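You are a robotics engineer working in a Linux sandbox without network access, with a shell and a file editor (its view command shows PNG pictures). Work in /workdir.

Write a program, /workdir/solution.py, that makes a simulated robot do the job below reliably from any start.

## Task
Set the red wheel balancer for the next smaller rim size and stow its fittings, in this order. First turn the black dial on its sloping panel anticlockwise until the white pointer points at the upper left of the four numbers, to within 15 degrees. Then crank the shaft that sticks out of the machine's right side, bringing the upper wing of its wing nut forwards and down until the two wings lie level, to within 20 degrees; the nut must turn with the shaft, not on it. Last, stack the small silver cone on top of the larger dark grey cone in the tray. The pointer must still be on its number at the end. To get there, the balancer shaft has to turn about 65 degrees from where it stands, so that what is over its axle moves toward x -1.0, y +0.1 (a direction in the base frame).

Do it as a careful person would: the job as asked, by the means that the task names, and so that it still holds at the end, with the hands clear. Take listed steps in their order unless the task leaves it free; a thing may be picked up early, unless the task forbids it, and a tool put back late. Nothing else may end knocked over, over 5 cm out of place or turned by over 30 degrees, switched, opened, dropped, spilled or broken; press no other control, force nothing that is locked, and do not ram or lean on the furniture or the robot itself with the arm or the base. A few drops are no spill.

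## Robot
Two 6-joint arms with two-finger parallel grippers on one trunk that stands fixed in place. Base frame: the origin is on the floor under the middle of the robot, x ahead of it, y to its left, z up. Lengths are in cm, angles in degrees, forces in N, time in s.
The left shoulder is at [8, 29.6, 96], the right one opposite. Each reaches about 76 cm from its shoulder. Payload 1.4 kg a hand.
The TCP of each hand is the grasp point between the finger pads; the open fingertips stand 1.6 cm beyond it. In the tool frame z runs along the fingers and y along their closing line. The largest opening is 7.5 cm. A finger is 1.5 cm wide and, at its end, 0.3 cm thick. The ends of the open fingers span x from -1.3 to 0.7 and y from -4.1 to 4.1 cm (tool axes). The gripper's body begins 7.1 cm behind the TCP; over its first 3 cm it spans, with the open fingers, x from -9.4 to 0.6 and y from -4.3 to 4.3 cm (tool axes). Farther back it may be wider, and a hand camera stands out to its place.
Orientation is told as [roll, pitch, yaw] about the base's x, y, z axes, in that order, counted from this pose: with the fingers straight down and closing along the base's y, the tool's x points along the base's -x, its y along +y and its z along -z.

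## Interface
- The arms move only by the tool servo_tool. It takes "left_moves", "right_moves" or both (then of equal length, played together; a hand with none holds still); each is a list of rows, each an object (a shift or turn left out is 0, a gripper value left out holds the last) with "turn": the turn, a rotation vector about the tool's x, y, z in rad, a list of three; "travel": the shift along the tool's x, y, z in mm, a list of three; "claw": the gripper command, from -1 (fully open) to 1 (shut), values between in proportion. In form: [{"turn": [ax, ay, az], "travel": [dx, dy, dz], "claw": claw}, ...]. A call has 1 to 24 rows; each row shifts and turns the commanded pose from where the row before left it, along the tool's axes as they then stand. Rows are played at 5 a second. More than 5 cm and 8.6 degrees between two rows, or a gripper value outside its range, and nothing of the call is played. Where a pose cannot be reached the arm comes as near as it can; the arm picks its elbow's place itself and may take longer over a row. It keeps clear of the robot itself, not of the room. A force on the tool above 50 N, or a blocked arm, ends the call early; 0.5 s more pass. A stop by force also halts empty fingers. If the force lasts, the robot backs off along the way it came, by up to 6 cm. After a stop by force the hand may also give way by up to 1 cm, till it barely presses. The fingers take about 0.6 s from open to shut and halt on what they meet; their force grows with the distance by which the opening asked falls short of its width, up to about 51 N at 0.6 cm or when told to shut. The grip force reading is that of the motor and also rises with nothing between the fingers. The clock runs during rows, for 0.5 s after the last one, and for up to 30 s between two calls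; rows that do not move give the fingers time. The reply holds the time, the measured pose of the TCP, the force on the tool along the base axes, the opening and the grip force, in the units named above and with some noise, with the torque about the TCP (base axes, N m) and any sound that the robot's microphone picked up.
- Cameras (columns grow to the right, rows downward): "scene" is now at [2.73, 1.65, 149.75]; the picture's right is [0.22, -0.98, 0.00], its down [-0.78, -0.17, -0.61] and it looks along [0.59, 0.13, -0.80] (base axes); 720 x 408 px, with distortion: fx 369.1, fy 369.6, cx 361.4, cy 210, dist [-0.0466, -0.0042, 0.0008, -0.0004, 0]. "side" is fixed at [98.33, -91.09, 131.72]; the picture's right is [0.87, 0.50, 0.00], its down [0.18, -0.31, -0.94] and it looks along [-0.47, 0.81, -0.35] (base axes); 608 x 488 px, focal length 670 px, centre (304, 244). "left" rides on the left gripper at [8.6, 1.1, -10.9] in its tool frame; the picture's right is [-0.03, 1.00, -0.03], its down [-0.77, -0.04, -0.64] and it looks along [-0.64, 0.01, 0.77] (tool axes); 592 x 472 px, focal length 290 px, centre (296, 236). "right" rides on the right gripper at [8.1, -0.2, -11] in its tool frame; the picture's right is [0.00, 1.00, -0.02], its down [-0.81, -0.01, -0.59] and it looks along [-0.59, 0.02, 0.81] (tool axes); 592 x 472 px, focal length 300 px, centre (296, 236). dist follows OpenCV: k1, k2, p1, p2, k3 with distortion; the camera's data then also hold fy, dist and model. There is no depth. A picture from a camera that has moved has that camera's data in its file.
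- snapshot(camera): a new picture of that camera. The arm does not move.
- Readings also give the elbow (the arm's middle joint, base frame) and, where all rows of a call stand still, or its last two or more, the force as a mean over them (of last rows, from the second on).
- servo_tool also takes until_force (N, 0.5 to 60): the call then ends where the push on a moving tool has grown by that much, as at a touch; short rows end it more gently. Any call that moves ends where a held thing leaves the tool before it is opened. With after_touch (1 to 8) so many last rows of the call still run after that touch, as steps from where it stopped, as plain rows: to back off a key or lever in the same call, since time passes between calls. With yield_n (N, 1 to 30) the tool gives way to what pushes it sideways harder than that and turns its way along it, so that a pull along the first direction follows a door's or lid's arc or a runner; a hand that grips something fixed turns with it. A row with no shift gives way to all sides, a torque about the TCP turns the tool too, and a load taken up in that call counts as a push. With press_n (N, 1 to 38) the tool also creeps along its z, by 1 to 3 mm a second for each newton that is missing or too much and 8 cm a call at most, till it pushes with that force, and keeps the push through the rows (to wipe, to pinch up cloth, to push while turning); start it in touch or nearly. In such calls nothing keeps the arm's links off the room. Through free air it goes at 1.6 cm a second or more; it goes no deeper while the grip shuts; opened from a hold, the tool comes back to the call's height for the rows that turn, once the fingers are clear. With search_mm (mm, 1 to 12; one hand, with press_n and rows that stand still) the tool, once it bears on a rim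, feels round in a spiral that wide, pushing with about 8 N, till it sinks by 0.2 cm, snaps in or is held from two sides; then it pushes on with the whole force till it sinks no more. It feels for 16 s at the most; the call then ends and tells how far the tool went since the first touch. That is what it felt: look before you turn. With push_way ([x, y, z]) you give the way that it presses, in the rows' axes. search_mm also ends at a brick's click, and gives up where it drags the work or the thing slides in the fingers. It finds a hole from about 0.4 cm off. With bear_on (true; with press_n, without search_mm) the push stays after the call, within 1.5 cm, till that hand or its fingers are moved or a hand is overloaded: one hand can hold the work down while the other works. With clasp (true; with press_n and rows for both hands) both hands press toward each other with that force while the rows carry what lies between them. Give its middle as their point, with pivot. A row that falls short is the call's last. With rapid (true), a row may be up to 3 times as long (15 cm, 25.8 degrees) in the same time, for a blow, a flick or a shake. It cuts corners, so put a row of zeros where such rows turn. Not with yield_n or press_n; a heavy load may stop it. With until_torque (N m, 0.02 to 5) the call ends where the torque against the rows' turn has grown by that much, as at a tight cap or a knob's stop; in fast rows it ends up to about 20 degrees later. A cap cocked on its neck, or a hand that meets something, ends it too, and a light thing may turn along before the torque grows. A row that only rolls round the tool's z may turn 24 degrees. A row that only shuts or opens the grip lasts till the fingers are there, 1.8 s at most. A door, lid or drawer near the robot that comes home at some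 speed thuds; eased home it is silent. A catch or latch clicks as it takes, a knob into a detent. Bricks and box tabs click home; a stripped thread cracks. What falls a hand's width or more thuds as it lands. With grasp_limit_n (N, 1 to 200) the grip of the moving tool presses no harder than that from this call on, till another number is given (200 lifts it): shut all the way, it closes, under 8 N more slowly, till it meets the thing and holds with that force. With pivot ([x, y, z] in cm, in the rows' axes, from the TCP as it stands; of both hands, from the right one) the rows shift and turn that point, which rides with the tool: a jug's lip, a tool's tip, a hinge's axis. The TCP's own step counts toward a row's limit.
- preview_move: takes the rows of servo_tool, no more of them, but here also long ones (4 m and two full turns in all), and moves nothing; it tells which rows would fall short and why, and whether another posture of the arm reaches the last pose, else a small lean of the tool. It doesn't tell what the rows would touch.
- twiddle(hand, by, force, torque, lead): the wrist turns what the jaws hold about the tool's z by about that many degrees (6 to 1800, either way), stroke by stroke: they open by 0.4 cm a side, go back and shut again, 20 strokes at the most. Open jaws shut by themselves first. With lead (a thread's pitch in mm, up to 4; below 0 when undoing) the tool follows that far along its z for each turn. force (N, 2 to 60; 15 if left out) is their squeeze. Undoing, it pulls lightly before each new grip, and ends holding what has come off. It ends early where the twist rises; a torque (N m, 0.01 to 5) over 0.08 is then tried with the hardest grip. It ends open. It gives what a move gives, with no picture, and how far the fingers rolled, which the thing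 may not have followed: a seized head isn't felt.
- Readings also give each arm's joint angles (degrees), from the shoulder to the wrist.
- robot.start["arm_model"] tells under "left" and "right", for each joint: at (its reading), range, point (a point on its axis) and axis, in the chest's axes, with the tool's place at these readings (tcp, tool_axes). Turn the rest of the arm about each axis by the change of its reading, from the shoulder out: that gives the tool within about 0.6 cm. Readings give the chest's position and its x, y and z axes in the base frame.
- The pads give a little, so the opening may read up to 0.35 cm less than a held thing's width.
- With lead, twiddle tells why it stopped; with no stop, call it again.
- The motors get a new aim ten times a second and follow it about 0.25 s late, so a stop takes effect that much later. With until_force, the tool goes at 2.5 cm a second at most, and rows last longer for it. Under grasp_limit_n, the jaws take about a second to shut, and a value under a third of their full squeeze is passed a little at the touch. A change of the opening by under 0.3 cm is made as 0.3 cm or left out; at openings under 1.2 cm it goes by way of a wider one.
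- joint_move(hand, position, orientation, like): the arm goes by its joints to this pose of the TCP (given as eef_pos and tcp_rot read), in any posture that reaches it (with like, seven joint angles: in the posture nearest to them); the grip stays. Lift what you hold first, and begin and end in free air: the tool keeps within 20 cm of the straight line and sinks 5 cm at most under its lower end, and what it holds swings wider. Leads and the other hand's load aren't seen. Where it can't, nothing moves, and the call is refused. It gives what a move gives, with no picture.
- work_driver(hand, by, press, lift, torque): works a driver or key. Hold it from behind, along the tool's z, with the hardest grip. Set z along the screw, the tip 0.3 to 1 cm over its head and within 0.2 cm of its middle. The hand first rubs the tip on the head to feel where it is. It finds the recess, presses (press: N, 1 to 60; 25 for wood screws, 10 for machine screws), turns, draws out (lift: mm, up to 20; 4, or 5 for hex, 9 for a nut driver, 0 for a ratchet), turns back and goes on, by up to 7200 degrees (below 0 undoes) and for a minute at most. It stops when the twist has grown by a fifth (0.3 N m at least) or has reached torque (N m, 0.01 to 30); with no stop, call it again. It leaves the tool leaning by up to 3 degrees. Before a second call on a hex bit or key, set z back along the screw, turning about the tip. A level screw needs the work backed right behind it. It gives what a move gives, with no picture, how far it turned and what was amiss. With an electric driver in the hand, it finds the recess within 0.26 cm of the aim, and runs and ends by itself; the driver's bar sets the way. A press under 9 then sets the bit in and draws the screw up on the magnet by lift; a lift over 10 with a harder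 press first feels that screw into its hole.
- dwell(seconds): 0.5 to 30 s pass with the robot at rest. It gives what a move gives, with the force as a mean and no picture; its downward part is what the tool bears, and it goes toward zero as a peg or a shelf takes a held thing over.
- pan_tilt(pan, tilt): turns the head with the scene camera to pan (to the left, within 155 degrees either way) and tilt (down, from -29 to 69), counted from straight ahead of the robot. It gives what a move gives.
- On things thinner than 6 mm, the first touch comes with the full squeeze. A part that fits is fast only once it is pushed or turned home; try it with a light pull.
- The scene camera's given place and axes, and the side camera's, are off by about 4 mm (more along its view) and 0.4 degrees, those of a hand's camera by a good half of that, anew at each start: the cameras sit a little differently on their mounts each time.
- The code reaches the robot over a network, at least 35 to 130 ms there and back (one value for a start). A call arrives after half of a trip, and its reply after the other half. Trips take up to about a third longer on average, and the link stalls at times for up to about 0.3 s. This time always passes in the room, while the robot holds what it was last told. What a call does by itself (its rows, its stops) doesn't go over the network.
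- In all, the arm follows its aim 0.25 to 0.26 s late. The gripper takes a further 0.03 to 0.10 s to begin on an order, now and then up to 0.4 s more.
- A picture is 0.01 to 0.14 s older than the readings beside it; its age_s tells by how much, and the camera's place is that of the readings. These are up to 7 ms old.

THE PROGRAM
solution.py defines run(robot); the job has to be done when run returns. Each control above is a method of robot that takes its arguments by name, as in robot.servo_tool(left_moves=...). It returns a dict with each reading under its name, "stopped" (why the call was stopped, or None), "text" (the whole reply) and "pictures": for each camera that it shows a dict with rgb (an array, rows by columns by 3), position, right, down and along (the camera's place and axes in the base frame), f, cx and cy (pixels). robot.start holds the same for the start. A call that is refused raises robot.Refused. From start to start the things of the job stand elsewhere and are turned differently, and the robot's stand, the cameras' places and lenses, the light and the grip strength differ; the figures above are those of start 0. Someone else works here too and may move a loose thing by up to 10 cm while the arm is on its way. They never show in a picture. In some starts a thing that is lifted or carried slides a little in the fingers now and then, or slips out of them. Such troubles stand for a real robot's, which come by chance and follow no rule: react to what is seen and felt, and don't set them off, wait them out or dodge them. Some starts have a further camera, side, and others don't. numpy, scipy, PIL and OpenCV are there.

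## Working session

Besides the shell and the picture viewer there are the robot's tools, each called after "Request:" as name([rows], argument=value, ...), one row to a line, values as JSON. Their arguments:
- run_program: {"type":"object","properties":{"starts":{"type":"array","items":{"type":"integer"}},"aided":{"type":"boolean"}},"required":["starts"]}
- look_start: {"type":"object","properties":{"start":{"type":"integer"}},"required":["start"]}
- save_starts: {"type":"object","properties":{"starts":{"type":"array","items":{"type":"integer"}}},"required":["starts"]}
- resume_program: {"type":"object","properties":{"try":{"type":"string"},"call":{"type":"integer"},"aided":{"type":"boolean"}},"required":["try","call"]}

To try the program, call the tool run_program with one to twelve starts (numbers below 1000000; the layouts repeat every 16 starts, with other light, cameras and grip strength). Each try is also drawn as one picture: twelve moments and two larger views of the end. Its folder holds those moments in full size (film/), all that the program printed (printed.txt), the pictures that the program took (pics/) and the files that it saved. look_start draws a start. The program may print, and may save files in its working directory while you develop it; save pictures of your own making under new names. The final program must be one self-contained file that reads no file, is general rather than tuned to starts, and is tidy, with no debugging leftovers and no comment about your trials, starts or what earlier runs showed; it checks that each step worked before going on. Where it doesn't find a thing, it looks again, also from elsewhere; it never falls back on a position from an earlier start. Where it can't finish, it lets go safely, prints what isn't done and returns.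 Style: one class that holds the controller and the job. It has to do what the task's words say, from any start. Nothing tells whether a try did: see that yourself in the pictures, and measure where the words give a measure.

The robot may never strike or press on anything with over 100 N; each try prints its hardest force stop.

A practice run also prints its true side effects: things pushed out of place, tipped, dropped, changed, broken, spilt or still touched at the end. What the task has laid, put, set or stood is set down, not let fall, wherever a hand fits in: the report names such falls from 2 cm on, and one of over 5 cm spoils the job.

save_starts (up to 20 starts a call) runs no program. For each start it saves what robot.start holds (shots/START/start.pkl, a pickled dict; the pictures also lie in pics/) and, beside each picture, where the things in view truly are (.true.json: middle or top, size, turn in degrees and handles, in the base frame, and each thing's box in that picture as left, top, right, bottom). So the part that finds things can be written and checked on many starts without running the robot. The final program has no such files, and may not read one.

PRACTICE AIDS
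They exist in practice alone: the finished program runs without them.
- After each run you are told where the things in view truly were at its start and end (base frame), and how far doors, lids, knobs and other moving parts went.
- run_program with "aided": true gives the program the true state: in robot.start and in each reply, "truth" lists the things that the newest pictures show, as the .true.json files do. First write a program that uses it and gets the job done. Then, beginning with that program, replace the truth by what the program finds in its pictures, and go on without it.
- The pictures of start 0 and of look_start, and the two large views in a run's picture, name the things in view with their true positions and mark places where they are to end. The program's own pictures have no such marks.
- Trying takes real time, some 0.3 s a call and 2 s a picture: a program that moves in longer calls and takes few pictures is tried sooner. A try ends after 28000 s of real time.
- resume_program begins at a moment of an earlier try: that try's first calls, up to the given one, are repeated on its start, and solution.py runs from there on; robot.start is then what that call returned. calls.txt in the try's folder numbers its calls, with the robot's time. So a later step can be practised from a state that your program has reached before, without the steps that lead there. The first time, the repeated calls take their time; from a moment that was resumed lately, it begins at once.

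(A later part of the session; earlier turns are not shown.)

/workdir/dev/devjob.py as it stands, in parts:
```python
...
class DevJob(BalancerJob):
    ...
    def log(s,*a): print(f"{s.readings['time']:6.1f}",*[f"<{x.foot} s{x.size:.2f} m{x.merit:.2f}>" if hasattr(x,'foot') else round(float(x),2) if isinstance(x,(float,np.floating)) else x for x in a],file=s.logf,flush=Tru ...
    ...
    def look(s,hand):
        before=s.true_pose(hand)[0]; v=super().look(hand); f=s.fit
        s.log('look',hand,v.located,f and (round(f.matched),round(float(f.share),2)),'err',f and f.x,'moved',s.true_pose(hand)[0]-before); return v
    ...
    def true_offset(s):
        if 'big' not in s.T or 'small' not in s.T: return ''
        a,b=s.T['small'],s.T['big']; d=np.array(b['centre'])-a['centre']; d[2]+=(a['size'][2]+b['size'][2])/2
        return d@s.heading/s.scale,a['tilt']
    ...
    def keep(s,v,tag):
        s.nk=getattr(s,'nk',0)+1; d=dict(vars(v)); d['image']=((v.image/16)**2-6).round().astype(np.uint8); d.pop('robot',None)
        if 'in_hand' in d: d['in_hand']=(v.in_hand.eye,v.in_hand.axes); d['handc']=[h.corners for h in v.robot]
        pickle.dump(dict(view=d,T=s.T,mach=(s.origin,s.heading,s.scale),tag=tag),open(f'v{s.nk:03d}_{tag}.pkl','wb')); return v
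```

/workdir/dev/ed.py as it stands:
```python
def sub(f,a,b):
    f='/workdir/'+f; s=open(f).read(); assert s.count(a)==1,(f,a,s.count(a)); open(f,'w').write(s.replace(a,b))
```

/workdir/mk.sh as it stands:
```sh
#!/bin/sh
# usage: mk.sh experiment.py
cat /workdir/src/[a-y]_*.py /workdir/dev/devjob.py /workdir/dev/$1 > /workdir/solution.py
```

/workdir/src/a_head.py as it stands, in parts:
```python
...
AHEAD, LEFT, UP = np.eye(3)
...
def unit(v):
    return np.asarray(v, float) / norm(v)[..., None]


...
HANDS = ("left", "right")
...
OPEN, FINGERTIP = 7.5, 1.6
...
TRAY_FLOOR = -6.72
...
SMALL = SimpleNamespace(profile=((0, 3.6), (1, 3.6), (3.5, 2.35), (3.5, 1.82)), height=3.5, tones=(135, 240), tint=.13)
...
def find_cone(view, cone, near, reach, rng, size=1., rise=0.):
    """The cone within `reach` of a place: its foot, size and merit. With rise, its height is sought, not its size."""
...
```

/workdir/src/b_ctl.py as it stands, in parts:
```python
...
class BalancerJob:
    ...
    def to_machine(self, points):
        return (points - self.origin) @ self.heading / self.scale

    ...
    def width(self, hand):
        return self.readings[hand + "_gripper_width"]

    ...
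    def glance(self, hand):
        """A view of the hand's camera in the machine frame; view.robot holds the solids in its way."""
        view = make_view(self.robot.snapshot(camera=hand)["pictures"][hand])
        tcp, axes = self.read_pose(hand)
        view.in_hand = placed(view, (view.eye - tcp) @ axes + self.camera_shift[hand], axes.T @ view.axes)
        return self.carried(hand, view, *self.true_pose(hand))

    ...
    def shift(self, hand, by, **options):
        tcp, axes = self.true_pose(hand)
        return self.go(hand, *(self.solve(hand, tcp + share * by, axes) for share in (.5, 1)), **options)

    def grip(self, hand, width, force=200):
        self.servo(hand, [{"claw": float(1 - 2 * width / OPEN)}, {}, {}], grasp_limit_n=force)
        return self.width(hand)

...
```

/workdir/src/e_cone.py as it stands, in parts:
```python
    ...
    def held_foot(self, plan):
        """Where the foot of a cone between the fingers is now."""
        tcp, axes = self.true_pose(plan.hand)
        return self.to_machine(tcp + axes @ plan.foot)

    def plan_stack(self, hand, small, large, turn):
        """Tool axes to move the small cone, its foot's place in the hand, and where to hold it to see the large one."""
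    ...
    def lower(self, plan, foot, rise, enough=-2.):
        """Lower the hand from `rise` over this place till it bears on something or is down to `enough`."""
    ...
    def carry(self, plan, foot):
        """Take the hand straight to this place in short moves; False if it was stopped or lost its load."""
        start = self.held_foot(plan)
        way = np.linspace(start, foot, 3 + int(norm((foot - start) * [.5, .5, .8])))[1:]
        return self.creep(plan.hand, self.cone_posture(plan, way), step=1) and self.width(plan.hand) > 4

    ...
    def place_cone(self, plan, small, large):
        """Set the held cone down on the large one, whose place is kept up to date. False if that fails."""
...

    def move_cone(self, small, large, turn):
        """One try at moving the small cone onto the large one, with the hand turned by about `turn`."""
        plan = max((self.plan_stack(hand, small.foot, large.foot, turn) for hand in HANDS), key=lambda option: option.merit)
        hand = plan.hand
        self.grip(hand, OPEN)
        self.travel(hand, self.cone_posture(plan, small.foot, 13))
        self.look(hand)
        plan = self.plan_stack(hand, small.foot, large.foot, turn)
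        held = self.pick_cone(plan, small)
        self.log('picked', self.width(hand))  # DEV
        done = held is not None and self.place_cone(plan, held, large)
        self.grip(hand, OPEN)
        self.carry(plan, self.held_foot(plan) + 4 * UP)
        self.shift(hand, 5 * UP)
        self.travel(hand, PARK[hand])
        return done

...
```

View /workdir/runs/029_start30/film.png

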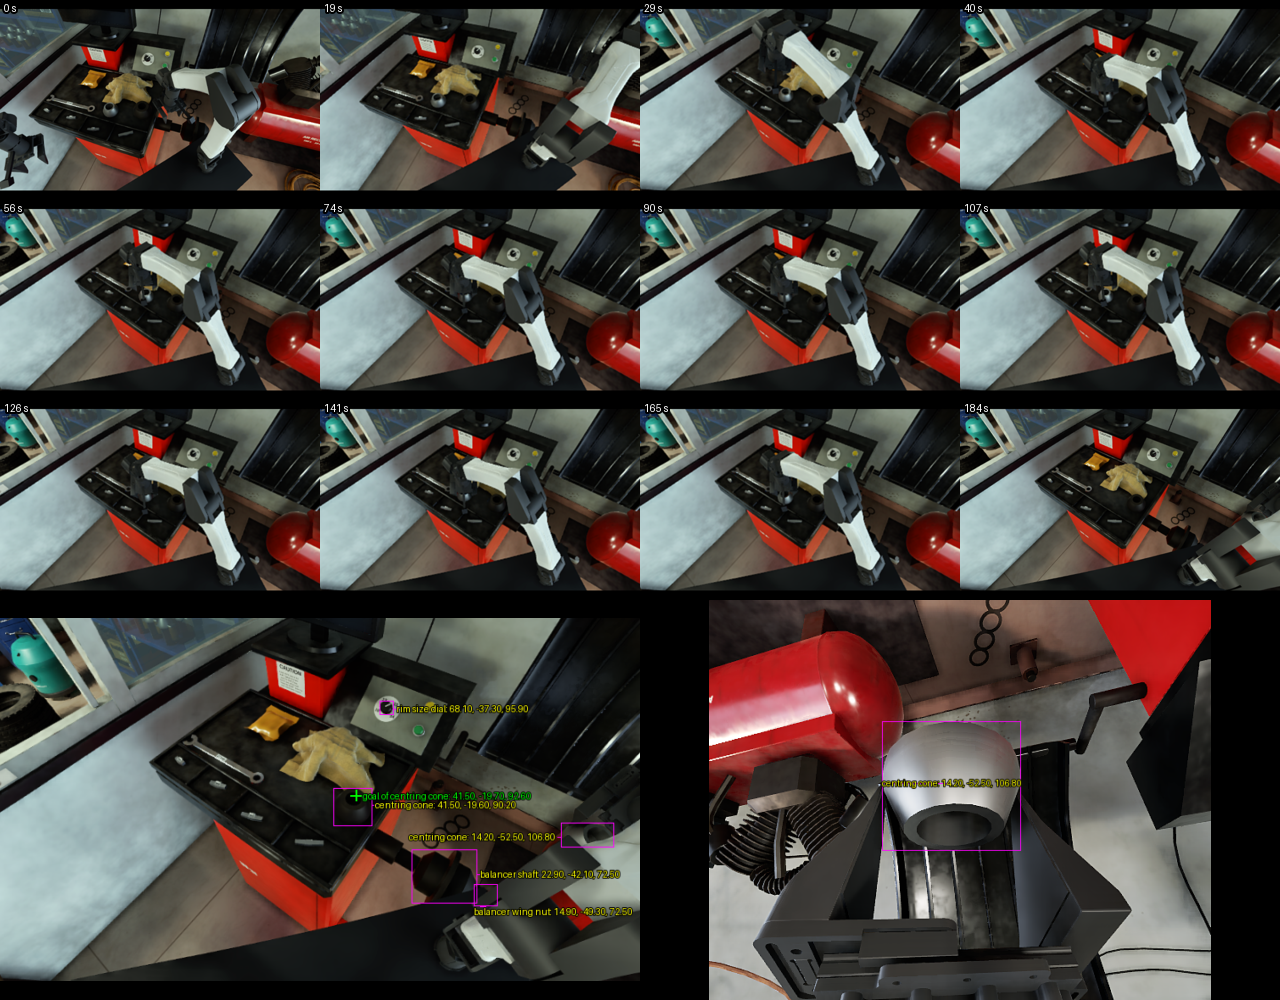

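```bash
cd /workdir && tail -22 runs/029_start30/calls.txt | cut -c1-110; cd dev && python - <<'EOF'
from ed import sub
sub('src/e_cone.py','''    def move_cone(self''','''    def release_cone(self, plan, size):
        """Open the fingers and rise. A cone as wide as their opening may stick; then they are slid off it, down and aside."""
        hand, foot = plan.hand, self.held_foot(plan)
        holding = self.width(hand) > OPEN - .4
        self.grip(hand, OPEN)
        for _ in range(4):
            self.carry(plan, self.held_foot(plan) * [1, 1, 0] + (foot[2] + 2.5) * UP)
            if not holding:
                return
            view = self.glance(hand)
            lifted, left = (find_cone(view, SMALL, at, 1.2, self.rng, size, .3).merit for at in (self.held_foot(plan), foot))
            self.keep(view, 'release'); self.log('release', lifted, left, self.true_offset())  # DEV
            if lifted < max(left, .5):
                return
            self.lower(plan, foot, 2, .2)
            self.carry(plan, foot - UP - 1.5 * unit(plan.axes[:, 0] * [1, 1, 0]))
        raise RuntimeError("the small cone sticks between the open fingers")

    def move_cone(self''')
sub('src/e_cone.py','''        self.grip(hand, OPEN)
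        self.carry(plan, self.held_foot(plan) + 4 * UP)
        self.shift(hand, 5 * UP)
''','''        self.release_cone(plan, (held or small).size)
        self.carry(plan, self.held_foot(plan) + 2 * UP)
        self.shift(hand, 5 * UP)
''')
EOF
cat > x8.py <<'EOF'
def run(robot):
    j=DevJob(robot); d=pickle.load(open('/workdir/runs/029_start30/v001_head.pkl','rb')); j.origin,j.heading,j.scale=d['mach']; j.T=d['T']
    j.sightings={h:[] for h in HANDS}
    L=j.to_machine(np.array(j.T['big']['centre'])); L[2]=TRAY_FLOOR; S=np.array([-35.3,7,TRAY_FLOOR-.2])
    large=SimpleNamespace(foot=L,size=1.,merit=1); small=SimpleNamespace(foot=S,size=1.02,merit=1)
    plan=j.plan_stack('right',S,L,0); j.shift('right',7*UP,step=1); j.look('right'); j.carry(plan,S+6*UP); j.grip('right',0,40)
    print(j.place_cone(plan,small,large))
    try: j.release_cone(plan,1.02); j.carry(plan,j.held_foot(plan)+2*UP); j.shift('right',5*UP)
    except RuntimeError as e: print(e)
EOF
python - <<'EOF'
import pickle,numpy as np
d=pickle.load(open('/workdir/runs/029_start30/v001_head.pkl','rb')); o,h,s=d['mach']
x=open('/workdir/dev/x8.py').read().replace("d=pickle.load(open('/workdir/runs/029_start30/v001_head.pkl','rb')); j.origin,j.heading,j.scale=d['mach']; j.T=d['T']",f"j.origin,j.heading,j.scale=np.array({o.tolist()}),np.array({h.tolist()}),{float(s)}; j.T['big']={d['T']['big']}")
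open('/workdir/dev/x8.py','w').write(x)
EOF
cd ..; ./mk.sh x8.py
```

```text
123 156.4 s servo_tool
124 157.7 s servo_tool
125 158.9 s servo_tool
126 160.1 s servo_tool
127 161.0 s servo_tool
128 162.2 s servo_tool
129 163.7 s servo_tool
130 165.0 s servo_tool
131 166.4 s servo_tool
132 167.3 s servo_tool
133 168.5 s servo_tool
134 169.5 s servo_tool
135 170.4 s servo_tool
136 170.5 s snapshot
137 171.9 s servo_tool
138 172.8 s servo_tool
139 173.8 s servo_tool
140 174.8 s servo_tool
141 175.7 s servo_tool
142 176.9 s servo_tool
143 178.1 s servo_tool
144 184.2 s servo_tool
```

```bash
cd /workdir && ls && cat mk.sh && wc -l src/* && cat src/e_cone.py && cat src/f_run.py
```

```text
dev
lg.sh
mk.sh
pics
runs
shots
solution.py
src
start0
view
#!/bin/sh
# usage: mk.sh experiment.py
cat /workdir/src/[a-y]_*.py /workdir/dev/devjob.py /workdir/dev/$1 > /workdir/solution.py
  517 src/a_head.py
  210 src/b_ctl.py
  128 src/c_dial.py
   75 src/d_crank.py
  184 src/e_cone.py
   40 src/f_run.py
 1154 total

    # The cones. The small one's flank slopes too much to be held, so the
    # fingertips go down to the tray and take its low, straight foot.

    def cone_posture(self, plan, foot, rise=0):
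        """Posture that holds the small cone with its foot `rise` over the given place (machine frame)."""
        axes = self.heading @ plan.axes
        return self.solve(plan.hand, self.to_base(foot) + rise * UP - apply(axes, plan.foot), axes)

    def held_foot(self, plan):
        """Where the foot of a cone between the fingers is now."""
        tcp, axes = self.true_pose(plan.hand)
        return self.to_machine(tcp + axes @ plan.foot)

    def plan_stack(self, hand, small, large, turn):
        """Tool axes to move the small cone, its foot's place in the hand, and where to hold it to see the large one."""
        def plan(x):
            closing = swing(LEFT, -AHEAD, x[..., 0])
            axes = tool_axes(swing(-UP, np.cross(closing, UP), x[..., 1]), closing)
            return SimpleNamespace(hand=hand, axes=axes, foot=FINGERTIP * UP - .6 * np.abs(axes[..., 2:, 0]) * axes[..., 2, :],
                                   beside=7.5 * closing * np.sign(closing @ (small - large))[..., None])

        def merit(x):
            plans = plan(x)
            stations = (small, 0), (small, 8), (large + plans.beside, 5), (large, 4), (large, 9)
            q = np.array([self.cone_posture(plans, *station) for station in stations])
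            room = self.clearance(hand, q, OPEN, [DUSTER, KNOB, solid(drum(LARGE.profile) + large)], skip=4).min(0)
            tips_room = np.min([norm(small + side * plans.axes[..., 1] - large) for side in (-4, 4)], 0) - 5
            self.note = (room[0], slack(q).min(0)[0], *x[0], q[0, 0], q[3, 0])  # DEV
            return (np.minimum(room, 1.5) + np.minimum(tips_room, 1) + np.minimum(slack(q).min(0), 18) / 4
                    - ((x[..., 1] - 14) / 14) ** 2 - ((x[..., 0] - turn) / 50) ** 2)

        x, value = optimise(merit, [turn, 20], [40, 10], self.rng)
        return SimpleNamespace(**vars(plan(x)), merit=value)

    def find_cones(self, large=None):
        """Both cones by the head camera. The large one hardly shows under the small one; then it is where the hand saw it."""
        middle = self.to_base(TRAY_MIDDLE)
        for aside, reach in ((0, 20), (-20, 20), (20, 40)):
            view = self.head_view(np.degrees(np.arctan2(middle[1], middle[0])) + aside, 53)
            view = placed(view, self.to_machine(view.eye), self.heading.T @ view.axes)
            view.robot = [solid(self.to_machine(BEAM))]
            small = find_cone(view, SMALL, TRAY_MIDDLE, reach, self.rng)
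            self.keep(view, 'end' if large else 'head')  # DEV
            if large:
                seat = large.foot + LARGE.height * UP
                top = find_cone(view, SMALL, seat, 3, self.rng)
                off, same = norm(top.foot - seat), norm(project(view, top.foot) - project(view, small.foot)) < 6
                self.log('end', small, top, top.foot - seat, same, 'true', self.true_offset())  # DEV
                if off < 3.3 and top.merit > .45 + .05 * off and (same or top.merit > small.merit):
                    return top, large
            view.robot.append(solid(small.foot + drum(SMALL.profile)))
            beside = find_cone(view, LARGE, TRAY_MIDDLE, reach, self.rng)
            self.log('head', small, beside, self.true_offset())  # DEV
            if small.merit > .5 and beside.merit > .4 and norm(small.foot - beside.foot) > 6:
                return small, beside
        raise RuntimeError("the cones are not seen standing in the tray")

    def lower(self, plan, foot, rise, enough=-2.):
        """Lower the hand from `rise` over this place till it bears on something or is down to `enough`."""
        lightest = np.inf
        for rise in np.arange(rise, -1.6, -.5):
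            before = self.held_foot(plan)[2]
            free = self.go(plan.hand, self.cone_posture(plan, foot, rise), step=.5)
            push, height = self.readings[plan.hand + "_ft_force"][2], self.held_foot(plan)[2]
            lightest = min(lightest, push)
            self.log('  lower', round(rise, 1), push, self.held_foot(plan) - foot)  # DEV
            if not free or height < foot[2] + enough or (push > lightest + 5 and height > before - .25):
                break

    def carry(self, plan, foot):
        """Take the hand straight to this place in short moves; False if it was stopped or lost its load."""
        start = self.held_foot(plan)
        way = np.linspace(start, foot, 3 + int(norm((foot - start) * [.5, .5, .8])))[1:]
        return self.creep(plan.hand, self.cone_posture(plan, way), step=1) and self.width(plan.hand) > 4

    def pick_cone(self, plan, cone):
        """Take the small cone by its foot. Returns its place and size, or None if it isn't held."""
        hand, enough = plan.hand, .1 if is_raised(cone) else -2
        for rises, reach in (((8, 6, 5), 3), ((4, 3.2, 2.6), 1.5)):
            self.creep(hand, [self.cone_posture(plan, cone.foot, rise) for rise in rises])
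            view = self.look(hand)
            cone = find_cone(view, SMALL, cone.foot, reach, self.rng)
            self.keep(view, 'over'); self.log('over', cone)  # DEV
            if cone.merit < .55:
                return None
        for last in (False, False, True):
            self.lower(plan, cone.foot, 2, enough)
            if self.held_foot(plan)[2] > cone.foot[2] + .3:
                # A fingertip may stand on the cone's shoulder; a shake lets it slide off.
                self.play(hand, self.cone_posture(plan, cone.foot + np.outer([0, .7, -.7, 0], plan.axes[:, 1])), step=.3)
                self.log('shaken', self.held_foot(plan) - cone.foot)  # DEV
                self.lower(plan, cone.foot, 0, enough)
            # The fingertips now mark the foot's height, and so how far from the camera the cone was.
            stretch = (self.held_foot(plan) - view.eye)[2] / (cone.foot - view.eye)[2]
            cone.foot, cone.size = view.eye + stretch * (cone.foot - view.eye), stretch * cone.size
            self.log('down', cone, cone.foot - self.held_foot(plan), 'dia', cone.size * 7.2 * self.scale)  # DEV
            if last or norm(cone.foot - self.held_foot(plan)) < .6:
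                break
            self.carry(plan, cone.foot + 2.5 * UP)
        return cone if self.grip(hand, 0, 40) > 2 * SMALL.profile[0][1] * cone.size * self.scale - 1 else None

    def see_cones(self, plan, size, near, reach):
        """The cone between the fingers and the large one near this place, as the hand's camera sees them."""
        view = self.glance(plan.hand)
        held = find_cone(view, SMALL, self.held_foot(plan), 1.5, self.rng, size, .9)
        view.robot.append(solid(held.foot + size * drum(SMALL.profile)))
        large = find_cone(view, LARGE, near, reach, self.rng, size, .6)
        self.keep(view, 'beside' if reach > 2 else 'stack'); self.log('offset', large.foot + 4 * size * UP - held.foot, held.foot - self.held_foot(plan), large.foot - near, held.merit, large.merit, 'true', self.true_offset())  # DEV
        return held, large

    def place_cone(self, plan, small, large):
        """Set the held cone down on the large one, whose place is kept up to date. False if that fails."""
        if not is_raised(small):
            large.foot[2] = small.foot[2]
        top = LARGE.height * small.size * UP
        over_start = np.append(small.foot[:2], large.foot[2] + top[2] + HOVER)
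        if not (self.carry(plan, over_start) and self.carry(plan, large.foot + plan.beside + top + HOVER * UP)):
            return False
        held, seen = self.see_cones(plan, small.size, large.foot, 3)
        if held.merit < .5 or seen.merit < .38:
            if self.carry(plan, over_start):
                self.lower(plan, small.foot, over_start[2] - small.foot[2], .3)
            return False
        large.foot[:2] = seen.foot[:2]
        aim = large.foot + top + self.held_foot(plan) - held.foot
        for _ in range(3):
            if not self.carry(plan, aim + HOVER * UP):
                return False
            self.lower(plan, aim, HOVER - .5, .3)
            held, seen = self.see_cones(plan, small.size, large.foot, 1.5)
            if seen.merit > .3:
                large.foot[:2] = seen.foot[:2]
            off = (held.foot - large.foot) * [1, 1, 0]
            if norm(off) < .6:
                break
            aim -= .7 * off
        return norm(off) < 1.2

    def release_cone(self, plan, size):
        """Open the fingers and rise. A cone as wide as their opening may stick; then they are slid off it, down and aside."""
        hand, foot = plan.hand, self.held_foot(plan)
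        holding = self.width(hand) > OPEN - .4
        self.grip(hand, OPEN)
        for _ in range(4):
            self.carry(plan, self.held_foot(plan) * [1, 1, 0] + (foot[2] + 2.5) * UP)
            if not holding:
                return
            view = self.glance(hand)
            lifted, left = (find_cone(view, SMALL, at, 1.2, self.rng, size, .3).merit for at in (self.held_foot(plan), foot))
            self.keep(view, 'release'); self.log('release', lifted, left, self.true_offset())  # DEV
            if lifted < max(left, .5):
                return
            self.lower(plan, foot, 2, .2)
            self.carry(plan, foot - UP - 1.5 * unit(plan.axes[:, 0] * [1, 1, 0]))
        raise RuntimeError("the small cone sticks between the open fingers")

    def move_cone(self, small, large, turn):
        """One try at moving the small cone onto the large one, with the hand turned by about `turn`."""
        plan = max((self.plan_stack(hand, small.foot, large.foot, turn) for hand in HANDS), key=lambda option: option.merit)
        hand = plan.hand
        self.grip(hand, OPEN)
        self.travel(hand, self.cone_posture(plan, small.foot, 13))
        self.look(hand)
        plan = self.plan_stack(hand, small.foot, large.foot, turn)
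        held = self.pick_cone(plan, small)
        self.log('picked', self.width(hand))  # DEV
        done = held is not None and self.place_cone(plan, held, large)
        self.release_cone(plan, (held or small).size)
        self.carry(plan, self.held_foot(plan) + 2 * UP)
        self.shift(hand, 5 * UP)
        self.travel(hand, PARK[hand])
        return done

    def stack_cones(self):
        small, large = self.find_cones()
        for turn in (0, 0, 35, -35, 0, 60):
            set_down = self.move_cone(small, large, turn)
            small, large = self.find_cones(large)
            if is_raised(small):
                self.loads.append(solid(small.foot + drum([(-LARGE.height, 5), (SMALL.height + .5, 4)])))
                if set_down and norm((small.foot - large.foot)[:2]) < 2:
                    return
        raise RuntimeError("the small cone does not come to stand on the large one")

    # The whole job.

    def check_pointer(self):
        """Read the pointer once more, from well above the stacked cones."""
        plan = max((self.plan_dial(hand) for hand in HANDS), key=lambda option: option.merit)
        places = np.array([self.knob_posture(plan, 0, *off) for off in ((9, 7), (12, 10), (9, 13), (14, 14))])
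        for q in places[self.clearance(plan.hand, places, self.width(plan.hand), self.loads) > 2]:
            self.travel(plan.hand, q)
            view = self.look(plan.hand)
            angle = pointer_angle(view) if view.located else None
            self.keep(view, 'check'); self.log('check', angle, round(200 - self.T['rim size dial']['now'] - 80) if self.T else '')  # DEV
            if angle is not None and abs(angle - UPPER_LEFT) < 13:
                self.travel(plan.hand, PARK[plan.hand])
                return
        raise RuntimeError("the pointer is not seen on its number")

    def let_go(self):
        """Loosen each hand that is at the work, draw it back and park it."""
        for hand in HANDS:
            if self.origin is not None and np.abs(self.posture(hand) - PARK[hand]).max() > 15:
                self.grip(hand, min(self.width(hand) + 1, OPEN))
                self.shift(hand, 3 * UP - 4 * self.true_pose(hand)[1][:, 2], step=1)
                self.travel(hand, PARK[hand])

    def run(self):
        steps = [("setting the dial", self.set_dial), ("cranking the shaft", self.crank_shaft),
                 ("stacking the cones", self.stack_cones), ("checking the pointer", self.check_pointer)]
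        try:
            self.clear_the_view()
            self.find_balancer()
            while steps:
                steps[0][1]()
                del steps[0]
        except (RuntimeError, self.robot.Refused) as trouble:
            print(f"Stopped, since {trouble}. Not done: {', '.join(name for name, _ in steps)}.")
            try:
                self.let_go()
            except (RuntimeError, self.robot.Refused) as trouble:
                print(f"The hands are not parked, since {trouble}.")
```

```bash
cd /workdir && cat dev/x8.py 2>/dev/null || find . -name 'x8.py' | head; ls runs | tail -20
```

```text
def run(robot):
    j=DevJob(robot); j.origin,j.heading,j.scale=np.array([67.52162714356778, -36.93312676807183, 95.02361272526649]),np.array([[0.6704662973502654, 0.7419399868705187, 0.0], [-0.7419399868705187, 0.6704662973502654, 0.0], [0.0, 0.0, 0.9999999999999999]]),1.021022304913751; j.T['big']={'name': 'centring cone', 'centre': [41.5, -19.6, 90.2], 'size': [9.3, 9.3, 4.2], 'yaw': 119.0, 'tilt': 1, 'foot_top_z': [87.9, 92.4]}
    j.sightings={h:[] for h in HANDS}
    L=j.to_machine(np.array(j.T['big']['centre'])); L[2]=TRAY_FLOOR; S=np.array([-35.3,7,TRAY_FLOOR-.2])
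    large=SimpleNamespace(foot=L,size=1.,merit=1); small=SimpleNamespace(foot=S,size=1.02,merit=1)
    plan=j.plan_stack('right',S,L,0); j.shift('right',7*UP,step=1); j.look('right'); j.carry(plan,S+6*UP); j.grip('right',0,40)
    print(j.place_cone(plan,small,large))
    try: j.release_cone(plan,1.02); j.carry(plan,j.held_foot(plan)+2*UP); j.shift('right',5*UP)
    except RuntimeError as e: print(e)
026_start57
026_start58
026_start59
026_start60
027_start21
027_start23
027_start39
027_start43
027_start57
027_start58
027_start59
027_start71
028_start23
028_start33
028_start46
028_start59
029_start14
029_start18
029_start30
029_start46
```

Request:
resume_program(try="runs/029_start30", call=132, aided=true)

```text
start 30: the program ran to its end; ended at 213 s after 45 calls; force stops 0; side effects: none; picture: runs/030_start30/film.png
truly, at the start (base frame, cm): rim size dial middle [68.1, -37.3, 95.9], turned to 160.0 degrees (shut 0.0, open 240.0); balancer shaft middle [22.9, -42.1, 72.5], turned to 25.0 degrees (shut 0.0, open 360.0); centring cone middle [49.9, -6.1, 89.8], turned -138.0 degrees; centring cone middle [41.5, -19.6, 90.2], turned 119.0 degrees; wheel weight middle [34.4, -7.4, 88.4], turned 74.0 degrees; wheel weight middle [55.9, 12.7, 88.4], turned -122.0 degrees; wheel weight middle [44.1, 4.7, 88.4], turned -118.0 degrees; wheel weight middle [67.2, 23.4, 88.4], turned -140.0 degrees; crumpled duster middle [57.1, -19.3, 91.0], its own corners [[57.5, -4.0, 88.1], [42.3, -22.6, 88.0], [56.9, -34.0, 88.1], [71.3, -15.3, 88.1]], 51% lying open; balancer wing nut middle [14.9, -49.3, 72.5], turned to 0.0 degrees (shut 0.0, open 180.0); spanner middle [65.4, 11.3, 88.3], turned -136.0 degrees; balancer start button middle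 [58.9, -43.8, 94.1], slid to -0.0 (shut 0.0, open 0.6); balancer calibrate button middle [62.5, -47.7, 98.9], slid to -0.0 (shut 0.0, open 0.6)
truly, at the end (base frame, cm): rim size dial middle [68.1, -37.3, 95.9], turned to 160.0 degrees (shut 0.0, open 240.0); balancer shaft middle [22.9, -42.1, 72.5], turned to 25.0 degrees (shut 0.0, open 360.0); centring cone middle [41.8, -19.5, 94.1], turned -133.0 degrees; centring cone middle [41.5, -19.6, 90.1], turned 119.0 degrees; crumpled duster middle [57.2, -19.3, 90.9], its own corners [[57.4, -4.0, 88.1], [42.3, -22.6, 88.0], [56.9, -33.9, 88.1], [71.2, -15.3, 88.1]], 51% lying open; wheel weight middle [34.4, -7.4, 88.4], turned 74.0 degrees; wheel weight middle [44.1, 4.7, 88.4], turned -118.0 degrees; balancer start button middle [58.9, -43.8, 94.1], slid to -0.0 (shut 0.0, open 0.6); balancer calibrate button middle [62.5, -47.7, 98.9], slid to -0.0 (shut 0.0, open 0.6); wheel weight middle [55.9, 12.7, 88.4], turned -122.0 degrees; weights bag middle [75.6, -4.3, 89.4]; spanner middle [65.4, 11.3, 88.3], turned -136.0 degrees
truly, parts that move: rim size dial turns from 0 (shut) to 240 (open) degrees: 160 at the start, 160 to 160 on the way, 160 at the end; balancer shaft turns from 0 (shut) to 360 (open) degrees: 25 at the start, 25 to 25 on the way, 25 at the end; balancer wing nut turns from 0 (shut) to 180 (open) degrees: 0 at the start, 0 to 0 on the way, 0 at the end; balancer start button slides from 0 (shut) to 6 (open) mm: -0 at the start, -0 to -0 on the way, -0 at the end; balancer calibrate button slides from 0 (shut) to 6 (open) mm: -0 at the start, -0 to -0 on the way, -0 at the end
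True
```

```bash
cd /workdir && cat runs/030_start30/log.txt | cut -c1-220 | tail -70; cat runs/029_start30/log.txt | cut -c1-200 | tail -30
```

```text
 171.2 look right True (135, 0.58) err [ 0.1  2.   0.2  5.  -3.2 -0.1] moved [0.2 2.  1.1]
 174.6   >> right hand out of reach, approached as far as the arm can: row 1 (row 1: joint 4 at its end (1 is at the shoulder); short by 0.5 cm and 1.0 degrees)
 189.7 offset [ 4.8 -4.  -0.3] [-0.9 -0.6 -0.7] [-0.8  1.2 -0. ] 0.63 0.47 true (array([ 5.3, -4.1, -0.7]), 5)
 196.8   lower 0.7 -1.8 [0.1 0.  0.9]
 198.0   lower 0.2 -2.4 [0.1 0.  0.5]
 199.1   lower -0.3 -1.0 [-0.  0. -0.]
 199.1 offset [ 0.6  0.3 -0.4] [-0.8 -0.6 -0.7] [ 0.7  0.4 -0.4] 0.56 0.37 true (array([ 0.5,  0.1, -0.3]), 5)
 203.2   lower 0.7 -2.1 [0.1 0.  1. ]
 204.4   lower 0.2 -2.6 [0.1 0.  0.3]
 204.4 offset [ 0.1 -0.1 -0.9] [-0.8 -0.5 -0.7] [ 0.  -0.1 -0.6] 0.59 0.38 true (array([ 0. , -0.3, -0.6]), 5)
 208.6 release 0.23 0.4 (array([-0.1, -0.3, -0. ]), 1)
 115.5   lower 0.5 6.0 [ 0.2 -0.1  0.8]
 116.7   lower 0.0 7.6 [ 0.3 -0.1  0.6]
 119.7 shaken [-0.5  0.3 -0.7]
 120.8   lower 0.0 -0.8 [-0.2  0.2 -0.6]
 121.8   lower -0.5 0.2 [-0.2  0.2 -0.6]
 122.8   lower -1.0 3.5 [-0.1  0.3 -0.6]
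 123.9   lower -1.5 6.2 [-0.1  0.3 -0.6]
 123.9 down <[-35.1   7.3  -7.3] s1.03 m0.83> [ 0.7  0.3 -0. ] dia 7.6
 129.4   lower 2.0 -1.0 [0.3 0.2 3.1]
 130.9   lower 1.5 2.0 [ 0.1 -0.3  1.6]
 132.1   lower 1.0 1.1 [ 0.1 -0.2  1.6]
 133.5   lower 0.5 6.0 [0.2 0.  1.4]
 136.5 shaken [-0.2  0.6  0.7]
 137.6   lower 0.0 6.8 [-0.1  0.5  0.6]
 139.0   lower -0.5 8.0 [-0.1  0.5  0.6]
 140.6   lower -1.0 13.1 [-0.   0.5  0.5]
 140.6 down <[-35.6   6.9  -6.8] s0.99 m0.83> [-0.4 -0.9  0. ] dia 7.24
 147.0   lower 2.0 0.3 [ 0.  -0.5  2.6]
 148.3   lower 1.5 0.2 [ 0.2 -0.2  2.2]
 149.7   lower 1.0 3.8 [ 0.4 -0.2  1.7]
 151.1   lower 0.5 5.5 [ 0.4 -0.1  1.6]
 154.1 shaken [0.  0.5 0.3]
 155.2   lower 0.0 4.8 [0.  0.5 0.3]
 156.4   lower -0.5 5.1 [0.1 0.6 0.3]
 157.7   lower -1.0 9.9 [0.1 0.5 0.2]
 157.7 down <[-35.8   6.7  -6.6] s0.96 m0.83> [-0.3 -0.7  0. ] dia 7.07
 158.9 picked 0.6 True 7.44
 170.4 look right True (74, 0.91) err [-0.7  1.7 -0.3  5.  -4.  -0.5] moved [ 0.   0.  -0.1]
 170.4 over <[-33.4  10.1  -6.7] s1.06 m0.32>
 170.4 picked -0.6 False 7.52
```

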